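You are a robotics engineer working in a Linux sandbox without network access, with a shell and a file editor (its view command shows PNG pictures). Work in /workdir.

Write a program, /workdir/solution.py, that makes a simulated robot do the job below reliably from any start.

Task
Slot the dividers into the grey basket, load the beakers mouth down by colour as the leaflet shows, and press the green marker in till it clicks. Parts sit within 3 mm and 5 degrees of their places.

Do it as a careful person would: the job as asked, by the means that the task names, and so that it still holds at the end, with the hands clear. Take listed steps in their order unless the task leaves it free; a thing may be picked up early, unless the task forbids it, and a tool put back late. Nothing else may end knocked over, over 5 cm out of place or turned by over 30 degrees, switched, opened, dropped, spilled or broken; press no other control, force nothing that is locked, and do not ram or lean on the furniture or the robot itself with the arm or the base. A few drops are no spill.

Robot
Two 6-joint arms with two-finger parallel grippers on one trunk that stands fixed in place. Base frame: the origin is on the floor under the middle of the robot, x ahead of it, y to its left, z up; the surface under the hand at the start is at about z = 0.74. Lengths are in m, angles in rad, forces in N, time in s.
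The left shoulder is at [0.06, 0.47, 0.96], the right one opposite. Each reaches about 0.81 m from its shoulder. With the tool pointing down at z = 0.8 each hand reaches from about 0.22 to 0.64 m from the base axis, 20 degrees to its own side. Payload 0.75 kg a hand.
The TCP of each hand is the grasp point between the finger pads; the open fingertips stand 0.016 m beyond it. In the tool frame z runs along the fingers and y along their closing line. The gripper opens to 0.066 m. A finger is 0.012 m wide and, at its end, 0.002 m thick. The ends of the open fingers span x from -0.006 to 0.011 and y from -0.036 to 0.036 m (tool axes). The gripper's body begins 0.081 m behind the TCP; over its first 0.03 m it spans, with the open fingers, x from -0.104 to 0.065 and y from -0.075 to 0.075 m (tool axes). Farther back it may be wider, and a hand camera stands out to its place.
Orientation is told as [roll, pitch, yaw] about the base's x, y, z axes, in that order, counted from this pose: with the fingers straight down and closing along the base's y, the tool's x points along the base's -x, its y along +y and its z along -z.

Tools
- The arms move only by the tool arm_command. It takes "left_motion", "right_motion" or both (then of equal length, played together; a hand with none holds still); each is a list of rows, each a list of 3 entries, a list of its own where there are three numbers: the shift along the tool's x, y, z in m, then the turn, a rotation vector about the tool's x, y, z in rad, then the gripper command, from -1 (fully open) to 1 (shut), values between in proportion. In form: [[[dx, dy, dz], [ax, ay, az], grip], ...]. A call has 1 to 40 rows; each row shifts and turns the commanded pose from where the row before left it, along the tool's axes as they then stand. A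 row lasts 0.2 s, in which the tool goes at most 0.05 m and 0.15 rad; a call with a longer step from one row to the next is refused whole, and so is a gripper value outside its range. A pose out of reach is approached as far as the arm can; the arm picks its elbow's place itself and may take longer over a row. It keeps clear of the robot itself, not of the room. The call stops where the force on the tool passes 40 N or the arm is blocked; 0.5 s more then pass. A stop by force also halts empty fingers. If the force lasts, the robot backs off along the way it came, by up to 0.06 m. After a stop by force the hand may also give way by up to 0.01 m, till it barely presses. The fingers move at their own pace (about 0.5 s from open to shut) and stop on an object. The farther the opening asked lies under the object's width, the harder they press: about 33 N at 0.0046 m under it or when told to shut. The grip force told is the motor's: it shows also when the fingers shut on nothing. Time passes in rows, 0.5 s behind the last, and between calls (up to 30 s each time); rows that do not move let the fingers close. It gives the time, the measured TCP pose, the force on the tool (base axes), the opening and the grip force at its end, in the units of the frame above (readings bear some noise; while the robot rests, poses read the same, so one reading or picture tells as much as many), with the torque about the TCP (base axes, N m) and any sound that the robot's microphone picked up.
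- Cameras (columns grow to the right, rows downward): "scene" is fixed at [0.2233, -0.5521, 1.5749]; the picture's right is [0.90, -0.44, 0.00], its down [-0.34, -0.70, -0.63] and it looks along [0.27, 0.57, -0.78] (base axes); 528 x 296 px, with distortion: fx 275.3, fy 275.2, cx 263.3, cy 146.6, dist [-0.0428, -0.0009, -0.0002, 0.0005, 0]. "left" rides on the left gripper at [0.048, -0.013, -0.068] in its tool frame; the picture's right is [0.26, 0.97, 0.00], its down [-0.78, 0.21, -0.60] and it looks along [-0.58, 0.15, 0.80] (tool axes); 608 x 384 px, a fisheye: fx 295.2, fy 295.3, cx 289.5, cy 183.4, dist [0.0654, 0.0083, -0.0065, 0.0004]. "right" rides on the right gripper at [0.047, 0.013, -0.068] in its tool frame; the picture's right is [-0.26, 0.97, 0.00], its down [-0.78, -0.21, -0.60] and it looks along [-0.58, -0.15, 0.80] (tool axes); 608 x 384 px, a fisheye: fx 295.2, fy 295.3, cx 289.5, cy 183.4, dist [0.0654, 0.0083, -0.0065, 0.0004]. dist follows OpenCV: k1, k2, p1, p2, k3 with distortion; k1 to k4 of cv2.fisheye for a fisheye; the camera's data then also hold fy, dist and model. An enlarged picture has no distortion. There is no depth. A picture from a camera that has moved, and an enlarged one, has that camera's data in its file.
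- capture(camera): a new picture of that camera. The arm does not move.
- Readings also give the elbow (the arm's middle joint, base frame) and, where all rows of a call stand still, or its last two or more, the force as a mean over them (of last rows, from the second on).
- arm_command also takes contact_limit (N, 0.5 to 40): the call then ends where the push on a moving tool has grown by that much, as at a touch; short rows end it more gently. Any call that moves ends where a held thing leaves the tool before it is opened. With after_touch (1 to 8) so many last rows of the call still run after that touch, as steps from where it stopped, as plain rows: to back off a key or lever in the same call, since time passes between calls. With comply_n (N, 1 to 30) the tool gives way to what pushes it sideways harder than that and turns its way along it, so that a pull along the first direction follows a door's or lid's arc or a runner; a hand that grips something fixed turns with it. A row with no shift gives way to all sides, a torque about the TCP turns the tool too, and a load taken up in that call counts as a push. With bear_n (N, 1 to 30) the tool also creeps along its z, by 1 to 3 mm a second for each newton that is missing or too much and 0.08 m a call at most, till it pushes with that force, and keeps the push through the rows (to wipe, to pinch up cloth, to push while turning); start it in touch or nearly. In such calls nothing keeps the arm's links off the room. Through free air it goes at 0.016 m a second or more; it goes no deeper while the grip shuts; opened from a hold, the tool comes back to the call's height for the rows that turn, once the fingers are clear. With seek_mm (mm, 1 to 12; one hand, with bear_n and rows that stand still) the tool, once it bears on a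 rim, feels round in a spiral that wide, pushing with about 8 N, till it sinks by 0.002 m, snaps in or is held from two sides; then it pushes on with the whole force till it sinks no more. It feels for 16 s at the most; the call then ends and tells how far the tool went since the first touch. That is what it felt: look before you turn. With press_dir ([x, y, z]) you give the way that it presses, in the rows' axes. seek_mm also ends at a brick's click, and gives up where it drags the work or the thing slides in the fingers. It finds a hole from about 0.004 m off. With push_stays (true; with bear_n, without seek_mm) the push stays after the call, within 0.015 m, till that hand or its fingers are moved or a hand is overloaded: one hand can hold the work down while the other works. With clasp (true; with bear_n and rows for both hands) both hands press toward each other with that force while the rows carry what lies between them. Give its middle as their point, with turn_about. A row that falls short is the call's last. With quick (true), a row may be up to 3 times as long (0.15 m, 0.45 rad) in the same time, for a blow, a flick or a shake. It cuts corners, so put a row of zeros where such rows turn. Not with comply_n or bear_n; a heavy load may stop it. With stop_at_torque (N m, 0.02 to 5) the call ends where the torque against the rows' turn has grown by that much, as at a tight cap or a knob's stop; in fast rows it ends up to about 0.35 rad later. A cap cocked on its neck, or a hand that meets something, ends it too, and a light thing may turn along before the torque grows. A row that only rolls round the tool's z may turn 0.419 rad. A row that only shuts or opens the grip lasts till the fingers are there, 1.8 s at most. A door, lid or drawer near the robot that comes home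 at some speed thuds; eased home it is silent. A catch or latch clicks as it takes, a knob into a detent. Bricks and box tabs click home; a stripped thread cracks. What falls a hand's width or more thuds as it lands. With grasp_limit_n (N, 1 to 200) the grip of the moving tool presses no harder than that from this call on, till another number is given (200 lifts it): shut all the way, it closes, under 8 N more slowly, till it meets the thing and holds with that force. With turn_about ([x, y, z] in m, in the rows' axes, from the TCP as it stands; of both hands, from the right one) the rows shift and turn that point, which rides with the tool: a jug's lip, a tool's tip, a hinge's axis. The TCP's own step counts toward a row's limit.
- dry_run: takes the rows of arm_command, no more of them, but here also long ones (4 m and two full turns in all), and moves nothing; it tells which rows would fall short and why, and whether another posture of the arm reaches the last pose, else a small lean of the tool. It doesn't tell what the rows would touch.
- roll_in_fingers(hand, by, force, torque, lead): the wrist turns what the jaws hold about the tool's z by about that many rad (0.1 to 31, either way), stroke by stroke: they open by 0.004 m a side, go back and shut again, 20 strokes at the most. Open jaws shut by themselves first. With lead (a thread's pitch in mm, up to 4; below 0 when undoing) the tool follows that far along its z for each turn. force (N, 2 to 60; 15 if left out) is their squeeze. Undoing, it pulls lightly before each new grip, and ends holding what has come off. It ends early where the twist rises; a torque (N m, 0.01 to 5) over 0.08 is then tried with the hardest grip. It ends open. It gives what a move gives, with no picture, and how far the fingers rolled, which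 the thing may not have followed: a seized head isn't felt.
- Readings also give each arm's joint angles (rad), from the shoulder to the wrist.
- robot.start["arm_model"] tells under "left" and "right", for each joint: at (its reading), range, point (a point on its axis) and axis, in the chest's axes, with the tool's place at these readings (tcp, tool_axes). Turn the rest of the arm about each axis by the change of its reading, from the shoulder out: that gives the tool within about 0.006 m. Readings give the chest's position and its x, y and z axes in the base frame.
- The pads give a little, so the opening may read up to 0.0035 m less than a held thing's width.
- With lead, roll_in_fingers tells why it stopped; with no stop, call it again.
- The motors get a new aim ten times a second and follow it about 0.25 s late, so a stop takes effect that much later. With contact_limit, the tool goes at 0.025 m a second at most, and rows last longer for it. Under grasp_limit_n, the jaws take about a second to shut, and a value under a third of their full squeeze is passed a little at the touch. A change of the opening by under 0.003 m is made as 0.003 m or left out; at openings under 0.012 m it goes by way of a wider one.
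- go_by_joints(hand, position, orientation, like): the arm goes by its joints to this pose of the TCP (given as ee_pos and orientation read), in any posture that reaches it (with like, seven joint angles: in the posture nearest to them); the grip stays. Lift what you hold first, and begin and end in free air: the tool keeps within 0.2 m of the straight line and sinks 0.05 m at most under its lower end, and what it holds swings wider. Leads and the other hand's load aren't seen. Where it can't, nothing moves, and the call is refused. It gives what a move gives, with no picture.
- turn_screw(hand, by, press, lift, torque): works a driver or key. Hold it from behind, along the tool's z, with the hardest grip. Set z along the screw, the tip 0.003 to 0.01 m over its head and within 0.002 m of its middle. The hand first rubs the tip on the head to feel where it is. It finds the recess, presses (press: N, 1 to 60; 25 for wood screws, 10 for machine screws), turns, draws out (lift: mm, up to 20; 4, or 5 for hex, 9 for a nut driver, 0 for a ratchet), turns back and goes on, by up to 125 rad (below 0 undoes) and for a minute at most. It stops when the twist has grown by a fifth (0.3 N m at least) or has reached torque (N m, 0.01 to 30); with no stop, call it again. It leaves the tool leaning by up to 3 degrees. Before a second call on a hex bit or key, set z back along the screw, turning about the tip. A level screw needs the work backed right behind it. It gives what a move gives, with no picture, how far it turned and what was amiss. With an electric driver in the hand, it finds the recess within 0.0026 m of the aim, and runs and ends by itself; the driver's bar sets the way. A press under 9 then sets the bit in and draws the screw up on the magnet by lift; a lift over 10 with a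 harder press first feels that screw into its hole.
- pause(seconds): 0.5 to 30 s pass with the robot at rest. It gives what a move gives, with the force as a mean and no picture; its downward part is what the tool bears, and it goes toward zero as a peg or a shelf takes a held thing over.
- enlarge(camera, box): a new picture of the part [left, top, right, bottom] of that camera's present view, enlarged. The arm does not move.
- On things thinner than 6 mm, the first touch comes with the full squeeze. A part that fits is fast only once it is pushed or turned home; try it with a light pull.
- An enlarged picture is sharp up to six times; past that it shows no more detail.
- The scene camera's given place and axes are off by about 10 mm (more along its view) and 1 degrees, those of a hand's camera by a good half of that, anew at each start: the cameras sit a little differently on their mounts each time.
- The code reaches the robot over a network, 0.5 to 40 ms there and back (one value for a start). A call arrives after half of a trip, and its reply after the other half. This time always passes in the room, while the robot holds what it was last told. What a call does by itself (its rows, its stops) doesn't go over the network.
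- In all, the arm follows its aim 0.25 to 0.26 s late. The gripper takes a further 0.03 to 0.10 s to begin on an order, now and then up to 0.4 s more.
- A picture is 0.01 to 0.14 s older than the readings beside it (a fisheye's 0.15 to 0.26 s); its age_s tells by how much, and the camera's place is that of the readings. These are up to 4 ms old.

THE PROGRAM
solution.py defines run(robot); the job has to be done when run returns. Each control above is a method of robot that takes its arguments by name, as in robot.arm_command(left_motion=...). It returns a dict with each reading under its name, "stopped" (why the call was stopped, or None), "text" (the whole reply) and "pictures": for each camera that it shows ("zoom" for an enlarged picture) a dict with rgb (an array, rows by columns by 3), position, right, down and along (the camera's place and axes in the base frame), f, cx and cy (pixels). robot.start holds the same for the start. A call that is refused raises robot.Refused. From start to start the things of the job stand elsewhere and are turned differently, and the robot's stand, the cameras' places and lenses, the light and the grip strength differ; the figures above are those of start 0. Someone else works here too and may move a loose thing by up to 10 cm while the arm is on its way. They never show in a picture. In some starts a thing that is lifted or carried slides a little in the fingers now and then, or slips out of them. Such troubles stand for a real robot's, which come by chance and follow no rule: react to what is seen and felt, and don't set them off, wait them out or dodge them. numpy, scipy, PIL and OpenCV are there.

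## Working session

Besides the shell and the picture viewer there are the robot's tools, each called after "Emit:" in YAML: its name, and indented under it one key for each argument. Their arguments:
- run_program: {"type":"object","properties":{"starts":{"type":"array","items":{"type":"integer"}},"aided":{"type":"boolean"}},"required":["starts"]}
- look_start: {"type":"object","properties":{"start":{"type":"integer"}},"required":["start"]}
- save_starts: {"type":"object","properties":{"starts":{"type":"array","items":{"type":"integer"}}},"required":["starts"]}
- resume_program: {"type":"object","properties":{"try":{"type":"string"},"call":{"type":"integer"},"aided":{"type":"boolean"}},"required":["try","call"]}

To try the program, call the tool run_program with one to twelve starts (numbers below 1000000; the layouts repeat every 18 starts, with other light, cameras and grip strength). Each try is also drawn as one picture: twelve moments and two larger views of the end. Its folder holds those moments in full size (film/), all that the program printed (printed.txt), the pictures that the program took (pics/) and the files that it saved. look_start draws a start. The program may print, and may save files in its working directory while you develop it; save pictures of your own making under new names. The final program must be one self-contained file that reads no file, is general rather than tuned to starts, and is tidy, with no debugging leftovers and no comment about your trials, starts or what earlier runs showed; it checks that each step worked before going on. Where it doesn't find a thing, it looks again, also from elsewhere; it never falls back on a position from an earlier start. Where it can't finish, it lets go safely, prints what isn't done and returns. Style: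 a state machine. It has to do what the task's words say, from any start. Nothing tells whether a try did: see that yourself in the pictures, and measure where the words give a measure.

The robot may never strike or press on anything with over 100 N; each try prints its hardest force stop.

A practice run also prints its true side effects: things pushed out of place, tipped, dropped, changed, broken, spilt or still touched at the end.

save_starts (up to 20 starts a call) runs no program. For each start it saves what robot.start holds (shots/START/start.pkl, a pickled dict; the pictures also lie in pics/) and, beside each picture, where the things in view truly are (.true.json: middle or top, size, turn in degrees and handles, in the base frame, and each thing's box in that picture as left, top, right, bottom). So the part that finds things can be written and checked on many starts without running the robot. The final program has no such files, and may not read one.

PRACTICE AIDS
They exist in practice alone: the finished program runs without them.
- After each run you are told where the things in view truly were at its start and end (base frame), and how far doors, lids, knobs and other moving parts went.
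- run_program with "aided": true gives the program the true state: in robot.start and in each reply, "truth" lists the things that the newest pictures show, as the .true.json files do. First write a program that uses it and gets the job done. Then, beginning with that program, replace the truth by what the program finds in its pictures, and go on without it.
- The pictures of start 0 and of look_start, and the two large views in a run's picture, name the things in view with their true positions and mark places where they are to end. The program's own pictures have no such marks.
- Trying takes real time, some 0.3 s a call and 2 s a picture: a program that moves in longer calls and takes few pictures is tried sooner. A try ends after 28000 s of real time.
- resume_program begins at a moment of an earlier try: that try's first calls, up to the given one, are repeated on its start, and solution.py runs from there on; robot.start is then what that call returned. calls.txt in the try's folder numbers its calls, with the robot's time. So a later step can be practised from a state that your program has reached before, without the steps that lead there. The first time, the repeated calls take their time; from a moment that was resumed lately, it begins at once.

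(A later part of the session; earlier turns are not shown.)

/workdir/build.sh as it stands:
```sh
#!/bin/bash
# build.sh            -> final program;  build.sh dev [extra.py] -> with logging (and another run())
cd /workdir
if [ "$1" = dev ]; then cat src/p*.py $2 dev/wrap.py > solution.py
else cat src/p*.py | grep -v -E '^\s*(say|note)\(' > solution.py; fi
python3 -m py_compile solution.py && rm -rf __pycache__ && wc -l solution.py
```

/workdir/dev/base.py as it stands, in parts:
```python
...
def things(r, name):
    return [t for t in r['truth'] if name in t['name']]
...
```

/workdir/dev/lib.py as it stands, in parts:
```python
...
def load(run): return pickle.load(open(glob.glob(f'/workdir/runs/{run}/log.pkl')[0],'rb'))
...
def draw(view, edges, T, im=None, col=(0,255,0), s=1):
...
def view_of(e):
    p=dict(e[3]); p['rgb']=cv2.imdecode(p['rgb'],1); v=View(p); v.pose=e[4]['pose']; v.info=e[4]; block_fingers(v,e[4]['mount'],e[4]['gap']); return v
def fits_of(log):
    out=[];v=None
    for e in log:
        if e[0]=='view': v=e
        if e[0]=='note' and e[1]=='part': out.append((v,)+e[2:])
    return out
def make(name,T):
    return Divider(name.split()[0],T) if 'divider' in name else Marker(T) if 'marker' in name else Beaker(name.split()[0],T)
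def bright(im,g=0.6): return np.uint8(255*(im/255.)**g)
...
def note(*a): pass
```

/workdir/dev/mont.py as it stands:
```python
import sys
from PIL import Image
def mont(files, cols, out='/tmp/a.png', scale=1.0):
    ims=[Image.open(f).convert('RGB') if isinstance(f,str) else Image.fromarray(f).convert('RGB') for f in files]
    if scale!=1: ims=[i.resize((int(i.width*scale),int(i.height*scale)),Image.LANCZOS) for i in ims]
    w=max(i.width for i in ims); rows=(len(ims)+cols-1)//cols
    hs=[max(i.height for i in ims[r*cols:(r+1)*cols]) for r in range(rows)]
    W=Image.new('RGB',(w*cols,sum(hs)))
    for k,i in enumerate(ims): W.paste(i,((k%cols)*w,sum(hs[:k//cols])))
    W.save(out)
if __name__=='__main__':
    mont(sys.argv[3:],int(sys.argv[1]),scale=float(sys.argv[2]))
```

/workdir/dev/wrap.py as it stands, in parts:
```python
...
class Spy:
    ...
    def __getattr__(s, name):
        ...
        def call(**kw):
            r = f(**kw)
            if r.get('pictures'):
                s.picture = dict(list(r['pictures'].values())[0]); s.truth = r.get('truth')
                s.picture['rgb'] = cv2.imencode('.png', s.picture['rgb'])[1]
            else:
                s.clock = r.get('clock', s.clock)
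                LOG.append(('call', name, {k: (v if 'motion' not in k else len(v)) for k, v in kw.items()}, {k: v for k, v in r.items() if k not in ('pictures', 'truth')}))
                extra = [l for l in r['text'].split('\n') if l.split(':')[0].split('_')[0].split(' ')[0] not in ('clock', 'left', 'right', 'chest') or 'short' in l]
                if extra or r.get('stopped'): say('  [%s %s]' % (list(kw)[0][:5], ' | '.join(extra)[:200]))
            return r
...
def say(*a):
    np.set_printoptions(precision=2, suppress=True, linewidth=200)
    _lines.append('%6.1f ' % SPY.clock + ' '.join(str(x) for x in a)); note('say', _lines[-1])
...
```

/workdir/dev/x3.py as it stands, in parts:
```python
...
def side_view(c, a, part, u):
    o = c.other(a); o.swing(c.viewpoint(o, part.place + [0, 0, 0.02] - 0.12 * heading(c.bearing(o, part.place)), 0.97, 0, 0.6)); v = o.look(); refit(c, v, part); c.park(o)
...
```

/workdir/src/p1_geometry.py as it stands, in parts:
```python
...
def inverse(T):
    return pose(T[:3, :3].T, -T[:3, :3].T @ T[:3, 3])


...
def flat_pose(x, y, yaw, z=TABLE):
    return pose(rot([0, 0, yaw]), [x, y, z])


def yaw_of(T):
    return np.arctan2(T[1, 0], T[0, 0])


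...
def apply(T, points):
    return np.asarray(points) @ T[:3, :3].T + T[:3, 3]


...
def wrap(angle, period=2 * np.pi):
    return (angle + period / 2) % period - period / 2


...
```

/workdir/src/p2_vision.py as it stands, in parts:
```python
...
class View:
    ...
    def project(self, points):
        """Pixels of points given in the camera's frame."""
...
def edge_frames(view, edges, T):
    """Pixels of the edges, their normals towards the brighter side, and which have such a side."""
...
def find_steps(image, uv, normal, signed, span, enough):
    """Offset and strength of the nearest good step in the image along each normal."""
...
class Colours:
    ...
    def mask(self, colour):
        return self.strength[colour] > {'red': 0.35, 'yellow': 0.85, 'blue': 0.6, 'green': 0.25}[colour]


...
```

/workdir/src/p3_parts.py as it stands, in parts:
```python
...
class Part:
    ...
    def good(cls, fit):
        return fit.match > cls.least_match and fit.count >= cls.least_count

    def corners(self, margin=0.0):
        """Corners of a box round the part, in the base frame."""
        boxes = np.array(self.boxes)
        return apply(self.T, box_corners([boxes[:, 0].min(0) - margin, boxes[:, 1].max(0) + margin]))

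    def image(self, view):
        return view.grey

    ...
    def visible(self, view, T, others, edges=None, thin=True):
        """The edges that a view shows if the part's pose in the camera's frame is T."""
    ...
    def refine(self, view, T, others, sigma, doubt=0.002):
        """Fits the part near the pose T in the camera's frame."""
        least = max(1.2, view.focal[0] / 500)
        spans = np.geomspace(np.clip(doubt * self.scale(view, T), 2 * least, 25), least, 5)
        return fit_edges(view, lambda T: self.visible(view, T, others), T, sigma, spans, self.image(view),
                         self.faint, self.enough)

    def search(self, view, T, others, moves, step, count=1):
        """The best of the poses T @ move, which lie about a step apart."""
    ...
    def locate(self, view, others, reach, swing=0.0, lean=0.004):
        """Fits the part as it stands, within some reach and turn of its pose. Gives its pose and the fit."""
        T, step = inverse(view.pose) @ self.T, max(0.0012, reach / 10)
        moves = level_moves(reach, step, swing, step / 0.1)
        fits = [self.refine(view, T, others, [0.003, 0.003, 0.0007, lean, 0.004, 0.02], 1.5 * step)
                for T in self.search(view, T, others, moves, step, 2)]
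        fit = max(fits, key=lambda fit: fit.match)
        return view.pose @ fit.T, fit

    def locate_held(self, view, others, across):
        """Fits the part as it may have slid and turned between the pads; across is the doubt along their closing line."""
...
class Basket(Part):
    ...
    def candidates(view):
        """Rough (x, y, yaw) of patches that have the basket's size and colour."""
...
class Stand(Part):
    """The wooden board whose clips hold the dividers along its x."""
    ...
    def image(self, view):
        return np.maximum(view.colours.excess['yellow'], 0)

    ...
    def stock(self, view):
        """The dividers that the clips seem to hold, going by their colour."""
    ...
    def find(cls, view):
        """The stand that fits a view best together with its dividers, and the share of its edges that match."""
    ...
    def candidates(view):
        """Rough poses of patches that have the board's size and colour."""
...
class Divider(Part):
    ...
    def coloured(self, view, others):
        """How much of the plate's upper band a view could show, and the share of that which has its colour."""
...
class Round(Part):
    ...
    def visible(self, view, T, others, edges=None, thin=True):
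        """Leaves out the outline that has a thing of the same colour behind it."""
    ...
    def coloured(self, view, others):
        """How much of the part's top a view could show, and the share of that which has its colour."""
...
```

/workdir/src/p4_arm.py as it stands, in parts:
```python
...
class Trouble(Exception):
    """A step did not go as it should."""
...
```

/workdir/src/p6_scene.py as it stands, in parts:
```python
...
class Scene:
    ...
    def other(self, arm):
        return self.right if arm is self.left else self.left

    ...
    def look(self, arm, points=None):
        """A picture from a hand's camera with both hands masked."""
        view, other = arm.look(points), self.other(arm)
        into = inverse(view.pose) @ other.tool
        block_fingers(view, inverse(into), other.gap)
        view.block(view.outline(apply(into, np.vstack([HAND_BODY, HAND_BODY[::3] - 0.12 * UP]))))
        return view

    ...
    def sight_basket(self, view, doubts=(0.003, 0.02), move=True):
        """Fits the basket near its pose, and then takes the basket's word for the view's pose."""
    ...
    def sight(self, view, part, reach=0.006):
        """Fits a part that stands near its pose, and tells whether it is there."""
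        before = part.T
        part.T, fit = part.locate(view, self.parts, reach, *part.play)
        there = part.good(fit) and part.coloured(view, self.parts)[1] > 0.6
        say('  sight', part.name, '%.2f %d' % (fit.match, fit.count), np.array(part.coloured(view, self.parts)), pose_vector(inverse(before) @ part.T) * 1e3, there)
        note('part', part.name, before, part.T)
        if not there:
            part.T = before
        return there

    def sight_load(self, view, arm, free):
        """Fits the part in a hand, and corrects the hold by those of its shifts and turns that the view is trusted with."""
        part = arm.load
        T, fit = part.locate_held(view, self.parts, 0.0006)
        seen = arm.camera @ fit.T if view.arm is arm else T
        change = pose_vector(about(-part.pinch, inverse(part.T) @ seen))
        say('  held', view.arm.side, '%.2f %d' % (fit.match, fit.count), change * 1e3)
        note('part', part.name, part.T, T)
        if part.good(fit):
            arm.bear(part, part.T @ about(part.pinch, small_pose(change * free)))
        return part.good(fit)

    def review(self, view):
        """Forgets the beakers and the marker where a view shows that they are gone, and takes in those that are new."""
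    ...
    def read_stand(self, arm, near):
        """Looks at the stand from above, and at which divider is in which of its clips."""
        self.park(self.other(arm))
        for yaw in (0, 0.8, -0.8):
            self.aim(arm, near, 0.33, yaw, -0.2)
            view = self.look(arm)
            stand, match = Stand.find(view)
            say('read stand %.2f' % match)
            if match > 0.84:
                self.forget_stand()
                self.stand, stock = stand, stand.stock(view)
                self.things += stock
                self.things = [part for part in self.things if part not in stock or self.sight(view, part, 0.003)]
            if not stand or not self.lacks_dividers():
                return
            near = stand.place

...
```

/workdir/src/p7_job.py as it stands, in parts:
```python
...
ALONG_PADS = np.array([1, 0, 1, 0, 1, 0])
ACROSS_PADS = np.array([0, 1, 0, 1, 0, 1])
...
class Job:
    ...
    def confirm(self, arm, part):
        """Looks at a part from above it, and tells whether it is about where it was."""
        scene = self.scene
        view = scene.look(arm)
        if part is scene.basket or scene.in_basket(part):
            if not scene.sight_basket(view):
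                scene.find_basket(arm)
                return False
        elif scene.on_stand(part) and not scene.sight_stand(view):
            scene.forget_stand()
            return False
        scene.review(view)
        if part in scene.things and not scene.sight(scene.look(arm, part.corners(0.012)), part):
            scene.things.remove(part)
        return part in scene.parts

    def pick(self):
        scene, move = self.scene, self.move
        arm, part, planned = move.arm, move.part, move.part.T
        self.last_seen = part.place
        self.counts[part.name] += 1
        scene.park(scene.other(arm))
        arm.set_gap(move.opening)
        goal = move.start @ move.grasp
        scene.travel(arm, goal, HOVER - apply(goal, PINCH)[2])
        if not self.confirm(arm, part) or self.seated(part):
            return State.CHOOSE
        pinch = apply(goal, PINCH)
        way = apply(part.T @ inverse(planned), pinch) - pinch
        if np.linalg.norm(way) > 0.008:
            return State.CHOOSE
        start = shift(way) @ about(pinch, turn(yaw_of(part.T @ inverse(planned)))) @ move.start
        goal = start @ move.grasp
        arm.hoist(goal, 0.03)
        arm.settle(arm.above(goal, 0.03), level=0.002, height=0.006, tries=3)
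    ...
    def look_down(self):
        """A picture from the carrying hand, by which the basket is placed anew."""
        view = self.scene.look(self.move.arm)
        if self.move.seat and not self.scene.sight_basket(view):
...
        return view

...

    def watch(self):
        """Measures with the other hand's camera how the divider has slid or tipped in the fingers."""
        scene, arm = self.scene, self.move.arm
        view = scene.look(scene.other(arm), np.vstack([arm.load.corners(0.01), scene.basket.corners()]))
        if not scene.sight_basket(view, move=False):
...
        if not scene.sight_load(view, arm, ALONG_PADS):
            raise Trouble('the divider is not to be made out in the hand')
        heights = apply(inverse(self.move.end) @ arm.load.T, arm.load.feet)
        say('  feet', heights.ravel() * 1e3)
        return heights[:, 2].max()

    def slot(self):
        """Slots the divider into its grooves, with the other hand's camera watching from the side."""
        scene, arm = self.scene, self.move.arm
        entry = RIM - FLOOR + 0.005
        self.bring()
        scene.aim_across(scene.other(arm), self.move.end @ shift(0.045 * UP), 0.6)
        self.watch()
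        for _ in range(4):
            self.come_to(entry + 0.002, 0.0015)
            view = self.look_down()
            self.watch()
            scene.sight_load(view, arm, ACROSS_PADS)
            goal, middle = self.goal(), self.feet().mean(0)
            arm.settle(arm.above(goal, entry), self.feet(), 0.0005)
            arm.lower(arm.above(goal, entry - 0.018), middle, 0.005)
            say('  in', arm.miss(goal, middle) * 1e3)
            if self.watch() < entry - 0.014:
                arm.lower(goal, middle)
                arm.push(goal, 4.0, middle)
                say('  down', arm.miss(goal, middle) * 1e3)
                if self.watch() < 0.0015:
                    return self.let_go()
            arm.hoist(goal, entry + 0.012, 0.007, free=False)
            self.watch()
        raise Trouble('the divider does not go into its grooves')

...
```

```bash
cd /workdir; python3 - <<'E'
def sub(f, a, b, n=1):
    s=open(f).read(); assert s.count(a)>=1, (f,a); open(f,'w').write(s.replace(a,b,n))
sub('src/p2_vision.py',"""        return self.strength[colour] > {'red': 0.35, 'yellow': 0.85, 'blue': 0.6, 'green': 0.25}[colour]
""","""        \"\"\"The pixels that have a colour, also where glare makes it pale.\"\"\"
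        strength = self.strength[colour] / {'red': 0.35, 'yellow': 0.8, 'blue': 0.55, 'green': 0.22}[colour]
        return (strength > 1) | ((strength > 0.3) & (self.excess[colour] > 0.36))
""")
# dev: stop early when a run goes round in circles
sub('dev/wrap.py',"""            r = f(**kw)
""","""            if s.clock > 2600: raise RuntimeError('too long')
            r = f(**kw)
""")
E
./build.sh dev
```

```text
2340 solution.py
```

Emit:
run_program:
  starts: [0]
  aided: true

```text
start 0: the program ran to its end; ended at 1325 s after 1117 calls; force stops 0; side effects: none; picture: runs/014_start0/film.png
truly, at the start (base frame, m): grey beaker basket middle [0.461, 0.056, 0.766], turned -72.0 degrees; long black divider middle [0.462, 0.365, 0.768], turned -78.0 degrees; short white divider middle [0.512, 0.376, 0.768], turned 102.0 degrees; long black divider middle [0.563, 0.387, 0.768], turned -78.0 degrees; short white divider middle [0.614, 0.398, 0.768], turned 102.0 degrees; blue beaker middle [0.329, -0.161, 0.784], turned 108.0 degrees; blue beaker middle [0.449, -0.258, 0.784], turned 92.0 degrees; blue beaker middle [0.608, -0.335, 0.784], turned 83.0 degrees; yellow beaker middle [0.31, -0.247, 0.784], turned 84.0 degrees; yellow beaker middle [0.465, -0.341, 0.784], turned 103.0 degrees; yellow beaker middle [0.584, -0.146, 0.784], turned 106.0 degrees; red beaker middle [0.322, -0.337, 0.784], turned 83.0 degrees; red beaker middle [0.418, -0.144, 0.784], turned 76.0 degrees; red beaker middle [0.576, -0.234, 0.784], turned 90.0 degrees; green marker middle [0.349, 0.337, 0.756], turned -118.0 degrees; marker block middle [0.349, 0.337, 0.747], turned -118.0 degrees
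truly, at the end (base frame, m): grey beaker basket middle [0.497, 0.092, 0.766], turned -72.0 degrees; long black divider middle [0.46, 0.364, 0.768], turned -78.0 degrees; short white divider middle [0.511, 0.375, 0.768], turned 102.0 degrees; long black divider middle [0.543, 0.107, 0.768], turned -72.0 degrees; short white divider middle [0.612, 0.397, 0.768], turned 102.0 degrees; blue beaker middle [0.329, -0.161, 0.784], turned 108.0 degrees; blue beaker middle [0.449, -0.258, 0.784], turned 92.0 degrees; blue beaker middle [0.608, -0.335, 0.784], turned 83.0 degrees; yellow beaker middle [0.31, -0.247, 0.784], turned 84.0 degrees; yellow beaker middle [0.465, -0.341, 0.784], turned 103.0 degrees; yellow beaker middle [0.584, -0.146, 0.784], turned 106.0 degrees; red beaker middle [0.322, -0.337, 0.784], turned 83.0 degrees; red beaker middle [0.418, -0.144, 0.784], turned 76.0 degrees; red beaker middle [0.576, -0.234, 0.784], turned 90.0 degrees; green marker middle [0.349, 0.337, 0.756], turned -118.0 degrees; marker block middle [0.349, 0.337, 0.747], turned -118.0 degrees
slot: the divider does not go into its grooves
not done: a black divider is not in its place
not done: a black divider is not in its place
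not done: a white divider is not in its place
not done: a white divider is not in its place
not done: a blue beaker is not in its place
not done: a blue beaker is not in its place
not done: a blue beaker is not in its place
not done: a yellow beaker is not in its place
not done: a yellow beaker is not in its place
not done: a yellow beaker is not in its place
not done: a red beaker is not in its place
not done: a red beaker is not in its place
not done: a red beaker is not in its place
not done: a green marker is not in its place
```

```bash
cd /workdir; cat > dev/s.sh <<'E'
#!/bin/bash
# s.sh run from to : compact say.txt between two times
awk -v a=${2:-0} -v b=${3:-99999} '$1+0>=a && $1+0<=b' /workdir/runs/$1/say.txt | grep -v -E "${4:-calibrate (left|right)|found }" | sed -E 's/ +/ /g; s/\[ /[/g; s/ \]/]/g' | cut -c1-130
E
chmod +x dev/s.sh; dev/s.sh 014_start0 123 420 'found |sight (red|blue|yellow)' | head -120
```

```text
 125.8 stand 0.00
 131.5 stand 0.00
 135.2 sight green marker 0.73 91 [1. 0.97] [0.86 0.54 -0.28 -0.21 0.07 -0.] True
 135.2 stand 0.00
 140.2 stand 0.83
 149.1 read stand 0.72
 153.8 read stand 0.70
 160.6 read stand 0.60
 165.9 stand 0.94
 171.9 read stand 0.72
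 176.9 read stand 0.72
 183.7 read stand 0.98
 183.7 sight black divider 0.35 83 [0.69 1.] [2.7 -3.34 0.09 -29.25 0.49 -24.7] False
 183.7 sight white divider 0.89 248 [1. 1.] [0.81 0.44 0.05 15.48 -0.14 1.18] True
 183.7 sight black divider 0.85 207 [1. 1.] [0.01 -0.42 -0.23 -23.58 -1. 1.74] True
 183.7 sight white divider 0.88 258 [1. 1.] [0.28 0.92 0.25 0.03 0.01 0.21] True
 203.5 CHOOSE
 203.5 SCAN
 210.7 stand 0.92
 220.1 read stand 0.94
 220.1 sight white divider 0.87 250 [1. 1.] [0.01 0.49 0.13 16.4 0.05 1.53] True
 220.1 sight black divider 0.52 171 [1. 1.] [-1.03 -1.15 0.04 -16.01 0.17 1.7] True
 220.1 sight black divider 0.87 243 [0.96 0.99] [0.02 -0.02 -0.1 -18.42 -0.03 1.65] True
 220.1 sight white divider 0.91 268 [1. 1.] [0.45 1.01 -0.1 1.26 -0.31 1.71] True
 220.1 CHOOSE
 220.1 move left basket from [472.83 61.83 740.] to [452.5 70.25 740.] tilt 0.00
 220.1 PICK
 229.9 basket left 0.82 637 [0.87 -0.35 0.52 -1.37 -3.29 -0.32]
 232.4 settle 0 [-0.63 0.71 -1.8]
 233.9 settle 0 [0.2 0.13 -0.08]
 234.9 gap 6.7 [0.29 0.13 0.11 1.49 1.31 -1.04]
 234.9 DRAG
 244.5 basket left 0.86 915 [-0.44 0.26 0.11 -2.37 -3.16 1.08]
 244.5 CHOOSE
 244.5 move left black divider from [562.43 389.31 745.9] to [487.77 81.39 746.] seat tilt 0.05
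 244.5 PICK
 251.7 stand 0.39 19 [1.19 6. -0.05 0.04 -0.11 1.57]
 251.7 CHOOSE
 251.7 SCAN
 258.1 stand 0.95
 262.2 read stand 0.95
 262.2 sight black divider 0.59 182 [1. 1.] [0.76 -0.4 -0.03 -1.05 0.05 1.32] True
 262.2 sight white divider 0.82 225 [1. 1.] [1.33 0.52 0.1 7.02 0.07 1.81] True
 262.2 sight black divider 0.57 138 [0.7 0.64] [0.01 -0.02 0.1 68.31 -0.4 1.77] True
 262.2 sight white divider 0.95 156 [0.56 1.] [0.48 0.95 0.09 -1.03 0.19 0.06] True
 262.2 CHOOSE
 262.2 move left black divider from [562.64 389.39 746.1] to [487.77 81.39 746.] seat tilt 0.05
 262.2 PICK
 270.8 stand 0.96 51 [0.99 1.03 -0.03 -0.8 0.39 2.19]
 272.5 sight black divider 0.90 391 [0.75 1.] [-2.26 -1.05 -0.53 -65.69 0.03 -4.] True
 275.4 settle 1 [0.61 1.19 -0.1]
 279.7 settle 3 [0.72 -0.01 1.05]
 280.6 gap 2.7 [-0.13 0.01 0.45 -1.2 3.23 -4.72]
 282.1 SLOT
 290.8 basket left 0.89 555 [-0.71 -0.27 0.18 -0.07 -2.66 -0.55]
 296.7 basket right 0.94 1218 [0.08 0.7 0.8 3.1 3.53 2.37]
 296.7 held right 0.58 253 [0.68 -0.66 2.08 6.38 -0.56 -0.68]
 296.7 feet [-108.48 0.5 107.28 110.52 0.75 106.79]
 301.9 settle 2 [0.1 -1.29 1.57 0.55 -1.15 1.13]
 302.9 basket left 0.95 493 [0.17 0.05 -0.1 -0.27 -2.7 -0.69]
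 304.1 basket right 0.93 1021 [0.03 0.5 0.72 3.15 4.15 4.47]
 304.1 held right 0.71 327 [-0.95 0.3 -3.24 2.66 9.74 0.79]
 304.1 feet [-111.85 0.24 49.36 107.14 -0.21 47.66]
 304.1 held left 0.70 103 [-1.51 -0.32 -0.88 -8.56 29.9 3.06]
 310.5 settle 6 [-0.02 0.76 0.02 -0.02 0.76 -0.4]
 314.2 in [0.55 0.16 -33.66 5.41 0.66 -3.41]
 315.2 basket right 0.95 1013 [0.1 0.99 0.76 3.24 4.06 2.85]
 315.2 held right 0.78 329 [-0.84 0.26 0.36 15.93 -5.37 0.07]
 315.2 feet [-110.17 -0.95 32.85 108.82 -0.2 35.2]
 322.9 down [0.26 -0.17 0.28 -0.95 1.57 -0.57]
 323.9 basket right 0.95 923 [0.18 1.24 1.03 3.98 4.03 1.81]
 323.9 held right 0.65 262 [0.64 0.07 0.53 3.38 6.92 -0.21]
 323.9 feet [-110. -0.25 0.84 109. -0.13 0.4]
 326.4 CHECK
 330.0 basket left 0.88 589 [-0. 0.78 0.08 0. -2.12 -0.9]
 331.7 sight black divider 0.50 229 [0.75 1.] [2.03 4.04 -0.11 -2.91 0.09 0.48] True
 331.7 placed black divider [4.58 2.95] False
 331.7 CHOOSE
 331.7 move left black divider from [492.62 81.35 745.89] to [488.15 82.02 746.] seat tilt 0.05
 331.7 PICK
 339.4 basket left 0.88 576 [0.03 -0.32 -0.34 -0.42 -1.27 -0.15]
 341.1 sight black divider 0.62 259 [0.74 1.] [-0.03 -0.92 0.03 -27.11 -0.1 -0.25] True
 343.2 settle 0 [0.15 0.92 -0.06]
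 344.8 settle 0 [-0.12 -0.14 -0.51]
 345.7 gap 2.7 [0.77 0.17 1.77 1.11 -2.85 -0.28]
 347.2 SLOT
 350.6 basket left 0.91 571 [-0.42 3.1 0.02 -0.57 -1.54 0.73]
 356.5 basket right 0.95 1217 [0.3 0.58 0.54 1.86 3.62 2.32]
 356.5 held right 0.58 277 [-0.83 0.33 1.98 5.36 -4.29 2.01]
 356.5 feet [-110.34 1.01 107.64 108.66 1.71 107.88]
 360.8 settle 1 [0.09 0.11 -0.74 1.05 0.42 -0.57]
 361.8 basket left 0.93 480 [0.16 -0.04 -0.13 0.15 -2.65 -0.52]
 362.9 basket right 0.96 1018 [0.49 0.56 0.62 2.45 3.02 2.74]
 362.9 held right 0.77 346 [-1.54 0.33 -3.3 6.42 6.18 0.34]
 362.9 feet [-111.3 -0.18 50.82 107.69 -1.21 49.3]
 362.9 held left 0.82 118 [-0.55 -0.22 0.65 1.97 15.02 1.26]
 369.4 settle 6 [-0.39 0.13 0.2 0.25 0.34 -0.21]
 373.1 in [0.43 0.31 -32.18 2.67 -0.21 -1.54]
 374.1 basket right 0.96 995 [0.8 0.48 0.75 1.27 3.4 1.94]
 374.1 held right 0.83 345 [-0.89 0.65 0.35 20.79 0.87 1.4]
 374.1 feet [-110.25 -0.67 32.35 108.75 -0.34 32.7]
 380.8 down [-0.08 0.23 1.47 -0.37 3.11 1.58]
 381.8 basket right 0.95 902 [0.85 1.06 0.53 2. 4.52 1.24]
 381.8 held right 0.65 265 [0.06 0.16 1.49 -2.7 0.32 0.57]
 381.8 feet [-110.13 0.17 0.42 108.87 -0.17 0.3]
 384.4 CHECK
 387.9 basket left 0.89 593 [0.32 0.43 -0.07 -0.44 -1.58 0.04]
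 389.6 sight black divider 0.56 240 [0.73 1.] [1.77 4.29 -0.16 -12.82 -0.04 1.05] True
 389.6 placed black divider [4.91 12.87] False
 389.6 CHOOSE
 389.6 move left black divider from [495.81 82.57 745.84] to [491.18 82.93 746.] seat tilt 0.05
 389.6 PICK
 397.4 basket left 0.89 585 [-0.37 0.04 -0.3 -0.31 -0.2 -1.13]
 399.1 sight black divider 0.72 387 [0.7 1.] [-6.73 3.32 -0.01 79.78 -0.06 -0.13] True
 401.2 settle 0 [0.27 -0.84 -2.87]
 405.6 settle 3 [0.14 0.43 -1.15]
 406.5 gap 2.7 [0.57 1.36 -1.02 7.3 -0.18 2.94]
 408.0 SLOT
 411.4 basket left 0.90 569 [0.72 5.34 0.09 1.09 -2.44 -0.4]
 417.3 basket right 0.94 1201 [0.47 -0.04 0.64 2.16 2.53 2.88]
```

```bash
cd /workdir; cat > dev/v.py <<'E'
# v.py run t1 t2 ... : pictures at these times with the fits made in them
from lib import *
log=load(sys.argv[1]); V=[e for e in log if e[0]=='view']; F=fits_of(log); ims=[]
for a in sys.argv[2:]:
    t=float(a); e=min(V,key=lambda e:abs(e[4]['clock']-t)); v=view_of(e); im=bright(v.rgb,0.65).copy()
    for f in F:
        if f[0] is e:
            p=make(f[1],f[3]); v2=v; T=inverse(f[4] if len(f)>4 else v.pose)@p.T
            for u in v.project(apply(T,p.visible(v,T,[]).point)): im[int(u[1]+.5):int(u[1]+2.5),int(u[0]+.5):int(u[0]+2.5)]=(255,0,255) if 'red' not in p.name else (0,255,255)
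    cv2.putText(im,'%s %.1f'%(e[1],e[4]['clock']),(4,16),0,0.55,(0,255,0),2); ims.append(im)
mont(ims,3 if len(ims)!=4 else 2,scale=float(os.environ.get('S',0.9)))
E
sed -i "s/note('part', part.name, before, part.T)/note('part', part.name, before, part.T, view.pose)/; s/note('part', part.name, part.T, T)/note('part', part.name, part.T, T, view.pose)/" src/p6_scene.py; python3 dev/v.py 014_start0 251.7 272.5 296.7 304.1 331.7 399.1
```

```text
(no output)
```

View /tmp/a.png

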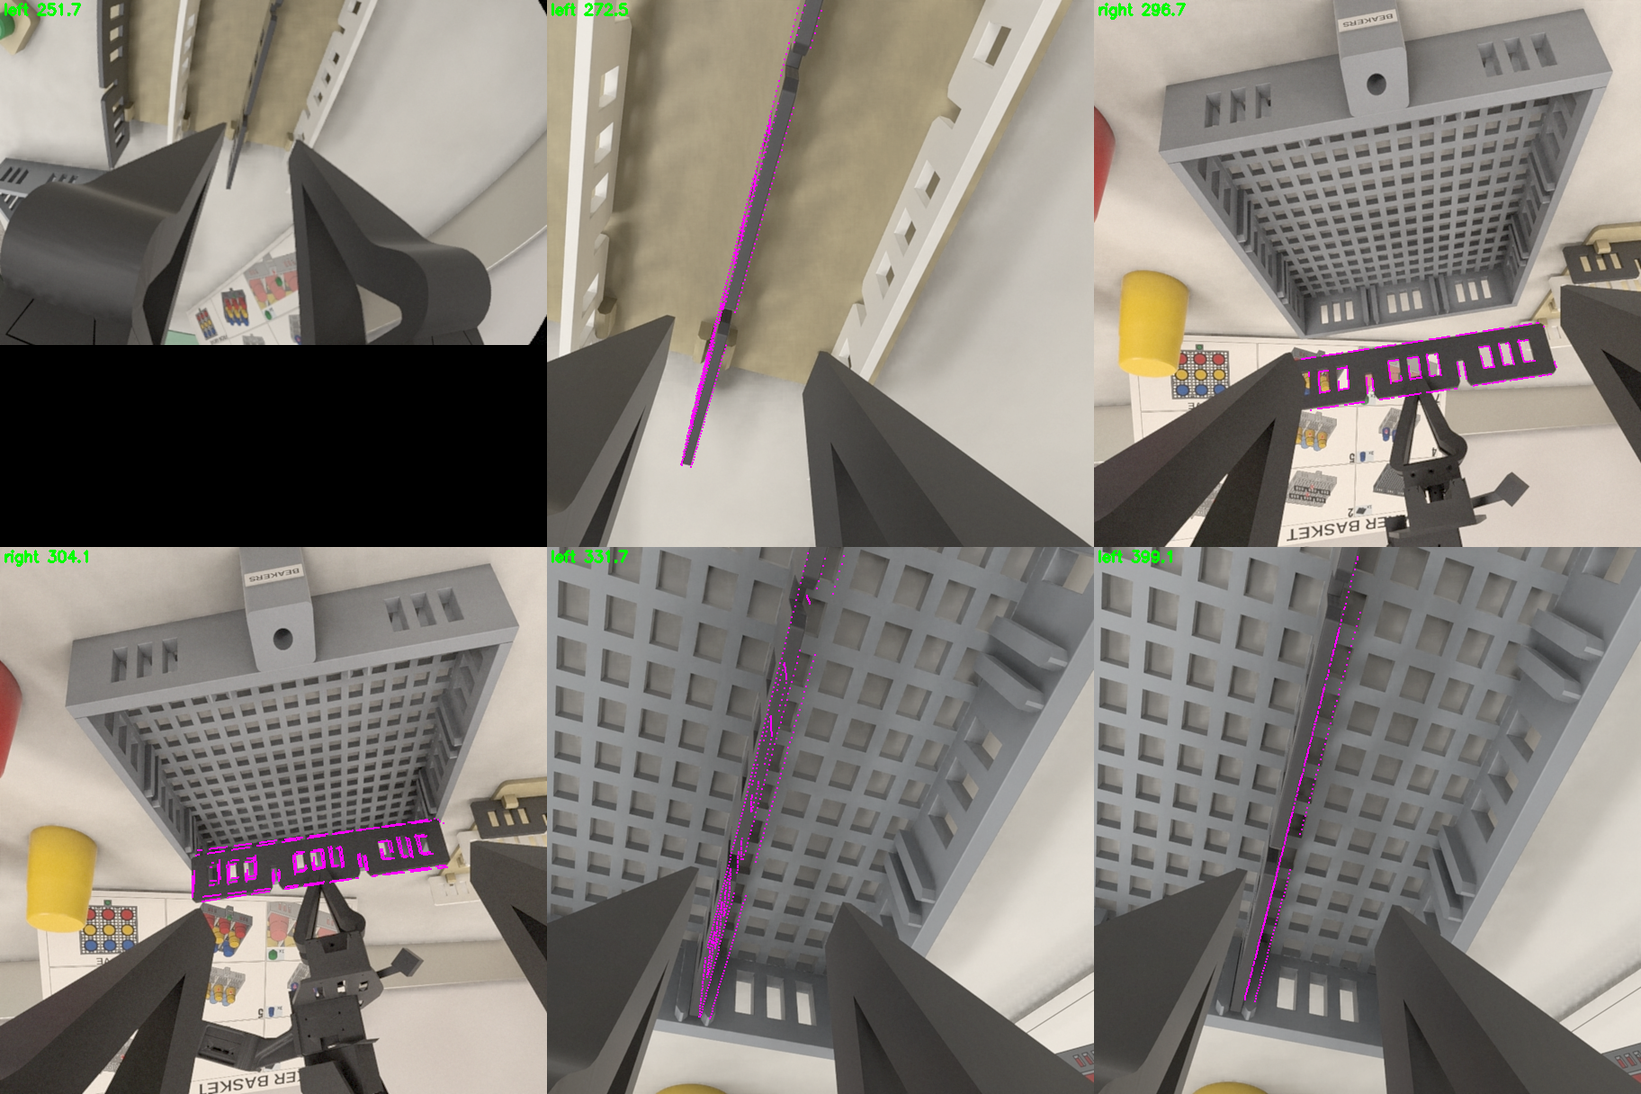

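```bash
cd /workdir; python3 - <<'E'
def sub(f, a, b, n=1):
    s=open(f).read(); assert s.count(a)>=1, (f,a); open(f,'w').write(s.replace(a,b,n))
f='src/p3_parts.py'
sub(f,'''        fits = [self.refine(view, T, others, [0.003, 0.003, 0.0007, lean, 0.004, 0.02], 1.5 * step)
                for T in self.search(view, T, others, moves, step, 2)]
        fit = max(fits, key=lambda fit: fit.match)
''','''        fits = [self.refine(view, start, others, [0.003, 0.003, 0.0007, lean, 0.004, 0.02], 1.5 * step)
                for start in [T] + self.search(view, T, others, moves, step, 2)]
        fit = max(fits, key=lambda fit: fit.match + 0.02 * (fit is fits[0]))
''')
f='src/p6_scene.py'
sub(f,'''        before = part.T
        part.T, fit = part.locate(view, self.parts, reach, *part.play)
''','''        before = part.T
        T, fit = part.locate(view, self.parts, reach, *part.play)
        part.T = flat_pose(*apply(T, part.pinch)[:2], yaw_of(T), before[2, 3])
''')
sub(f,'''                self.things += stock
                self.things = [part for part in self.things if part not in stock or self.sight(view, part, 0.003)]
''','''                self.things += [part for part in stock if part.colour == 'black'
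                                or part.good(part.locate(view, stock, 0.002, *part.play)[1])]
''')
sub(f,"say('read stand %.2f' % match)","say('read stand %.2f' % match, stand and [part.colour for part in stand.stock(view)])")
f='src/p7_job.py'
sub(f,'''        scene.review(view)
        if part in scene.things and not scene.sight(scene.look(arm, part.corners(0.012)), part):
            scene.things.remove(part)
        return part in scene.parts
''','''        scene.review(view)
        if isinstance(part, Divider):
            there = part.coloured(view, scene.parts)[1] > 0.6
        else:
            there = part in scene.things and scene.sight(scene.look(arm, part.corners(0.012)), part) or part is scene.basket
        if not there and part in scene.things:
            scene.things.remove(part)
        return there
''')
sub(f,'''            view = self.look_down()
            self.watch()
            scene.sight_load(view, arm, ACROSS_PADS)
''','''            view = self.look_down()
            self.watch()
            say('  own', scene.sight_load(view, arm, 0))
''')
sub(f,'''        self.confirm(arm, part)
        say('placed\'''','''        if isinstance(part, Divider):
            view = self.side_view()
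            part.T, fit = part.locate_held(view, scene.parts, 0.0006)
            say('  seated %.2f %d' % (fit.match, fit.count))
            note('part', part.name, part.T, part.T, view.pose)
            if not part.good(fit):
                scene.things.remove(part)
        else:
            self.confirm(arm, part)
        say('placed\'''')
sub(f,'''    def watch(self):
        """Measures with the other hand's camera how the divider has slid or tipped in the fingers."""
        scene, arm = self.scene, self.move.arm
        view = scene.look(scene.other(arm), np.vstack([arm.load.corners(0.01), scene.basket.corners()]))
        if not scene.sight_basket(view, move=False):
            raise Trouble('the basket is not where it was')
        if not scene.sight_load(view, arm, ALONG_PADS):
''','''    def side_view(self):
        """A picture of the part and the basket from the hand that does not carry."""
        scene = self.scene
        view = scene.look(scene.other(self.move.arm), np.vstack([self.move.part.corners(0.01), scene.basket.corners()]))
        if not scene.sight_basket(view, move=False):
            raise Trouble('the basket is not where it was')
        return view

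    def watch(self):
        """Measures how the divider has slid or tipped in the fingers; gives the height of its higher end over its place."""
        arm = self.move.arm
        if not self.scene.sight_load(self.side_view(), arm, ALONG_PADS):
''')
E
python3 dev/v.py 014_start0 149.1 153.8 160.6; ./build.sh dev
```

```text
2358 solution.py
```

View /tmp/a.png

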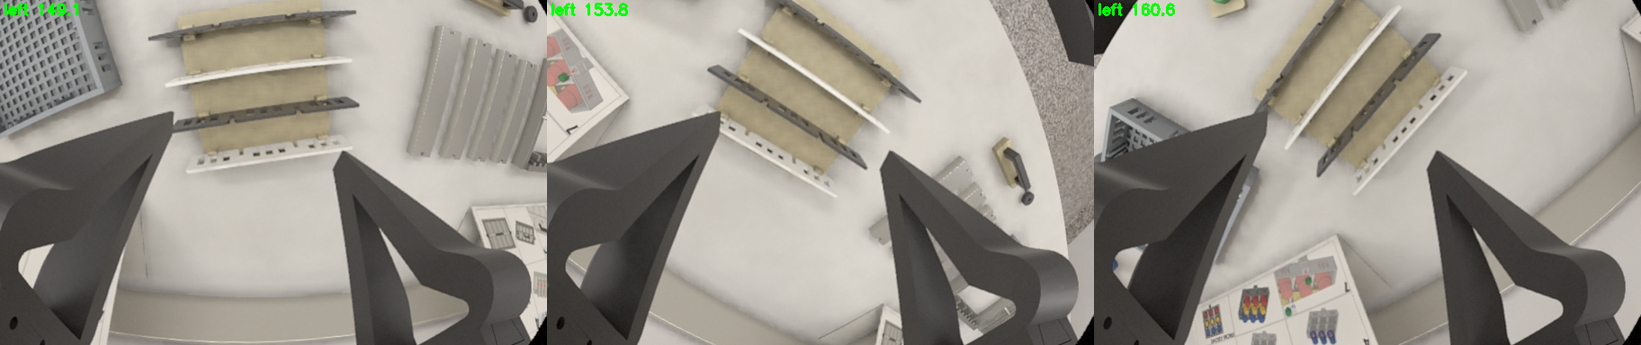

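```bash
cd /workdir; cat > dev/t_s3.py <<'E'
from lib import *
log=load('014_start0'); V=[e for e in log if e[0]=='view']
for t in (149.1,153.8,160.6,171.9):
    v=view_of(min(V,key=lambda e:abs(e[4]['clock']-t))); print(t,[(np.round(T[:2,3]*1e3),round(np.degrees(yaw_of(T)))) for T in Stand.candidates(v)])
    st=Stand(flat_pose(0.539,0.383,np.radians(-78))); st.T=st.locate(v,[],0.002)[0]; k=st.stock(v); T,f=st.locate(v,k,0.002); print('  true',T[:2,3]*1e3,f.match,f.count,[d.colour for d in k]); s,m=Stand.find(v); print('  found',s.place*1e3,np.degrees(yaw_of(s.T)),m)
E
python3 dev/t_s3.py
```

```text
149.1 [(array([538., 384.]), 104), (array([494., 364.]), 132)]
  true [537.14 384.03] 0.9239130434782609 85 ['black', 'white', 'black', 'white']
  found [532.69 383.08 740.  ] 102.01897519132949 0.7054263565891473
153.8 [(array([534., 384.]), 100), (array([514., 428.]), 12)]
  true [536.52 383.87] 0.708029197080292 97 ['white', 'black', 'black', 'white']
  found [536.53 383.88 740.  ] 102.04857872810364 0.708029197080292
160.6 [(array([538., 384.]), 100), (array([534., 336.]), 8)]
  true [537.33 383.87] 0.9479166666666666 91 ['black', 'white', 'black', 'white']
  found [532.93 382.96 740.  ] 102.07449598423068 0.6014492753623188
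171.9 [(array([538., 384.]), 104), (array([462., 368.]), 104)]
  true [537.09 383.94] 0.9381443298969072 91 ['black', 'white', 'black', 'white']
  found [532.79 383.05 740.  ] 102.03096045282915 0.7142857142857143
```

```bash
cd /workdir; cat > dev/t_s3.py <<'E'
from lib import *
log=load('014_start0'); V=[e for e in log if e[0]=='view']; ims=[]
for t in (149.1,153.8):
    v=view_of(min(V,key=lambda e:abs(e[4]['clock']-t)))
    st=Stand(flat_pose(0.539,0.383,np.radians(-78))); st.T=st.locate(v,[],0.002)[0]; k=st.stock(v); T,f=st.locate(v,k,0.002)
    ed=st.visible(v,f.T,k); uv,n,sg=edge_frames(v,ed,f.T); off,s=find_steps(st.image(v),uv,n,sg,1.5,st.enough)
    v.rgb=np.uint8(np.clip(st.image(v)*900,0,255))[...,None].repeat(3,2); good=(abs(off)<0.8)&(s>st.faint)
    im=draw(v,ed[good],f.T,s=3); draw(v,ed[~good],f.T,im,(255,0,0),s=3); ims.append(im[:640,450:1300])
mont(ims,2)
E
python3 dev/t_s3.py
```

```text
(no output)
```

View /tmp/a.png

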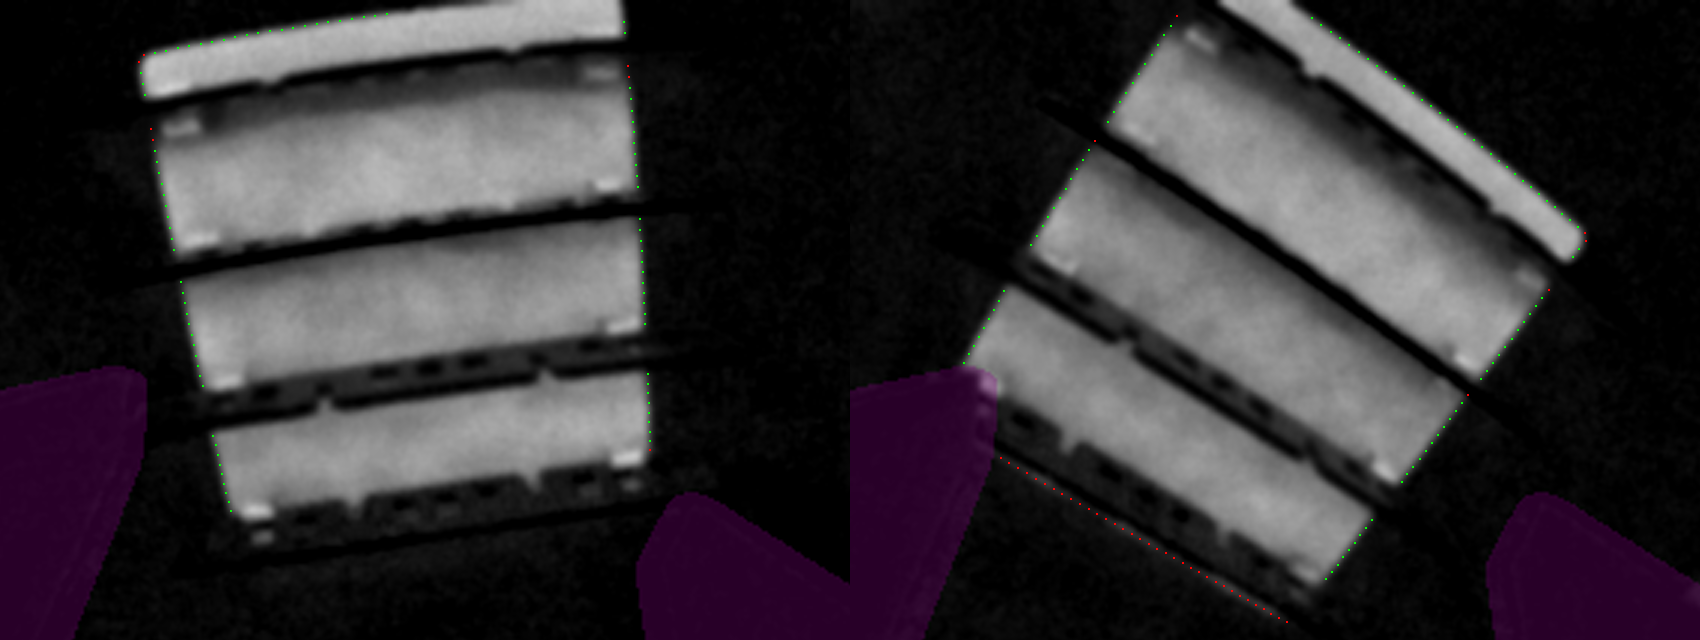

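```bash
cd /workdir && ls && wc -l src/*.py dev/*.py && cat build.sh
```

```text
build.sh
dev
pics
runs
shots
solution.py
src
start0
   148 src/p1_geometry.py
   361 src/p2_vision.py
   429 src/p3_parts.py
   408 src/p4_arm.py
   272 src/p5_plan.py
   317 src/p6_scene.py
   375 src/p7_job.py
    71 dev/base.py
    17 dev/e1.py
    21 dev/e2.py
    44 dev/e3.py
    32 dev/fing.py
    67 dev/fing2.py
    42 dev/kin.py
    24 dev/lay.py
    36 dev/lib.py
    79 dev/meas1.py
    55 dev/meas2.py
    33 dev/meas3.py
    13 dev/meas4.py
    27 dev/meas5.py
    12 dev/mont.py
    22 dev/reach.py
    15 dev/st.py
    22 dev/t_b.py
    14 dev/t_b2.py
    10 dev/t_b3.py
    26 dev/t_basket.py
    13 dev/t_d.py
    10 dev/t_e.py
    17 dev/t_fric.py
    19 dev/t_g.py
    21 dev/t_kin.py
    45 dev/t_kin2.py
    35 dev/t_plan.py
    25 dev/t_s.py
    10 dev/t_s2.py
     9 dev/t_s3.py
    11 dev/t_scan.py
    11 dev/v.py
    44 dev/vis0.py
    48 dev/wrap.py
    37 dev/x1.py
    23 dev/x2.py
    76 dev/x3.py
    50 dev/x4.py
  3496 total
#!/bin/bash
# build.sh            -> final program;  build.sh dev [extra.py] -> with logging (and another run())
cd /workdir
if [ "$1" = dev ]; then cat src/p*.py $2 dev/wrap.py > solution.py
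else cat src/p*.py | grep -v -E '^\s*(say|note)\(' > solution.py; fi
python3 -m py_compile solution.py && rm -rf __pycache__ && wc -l solution.py
```

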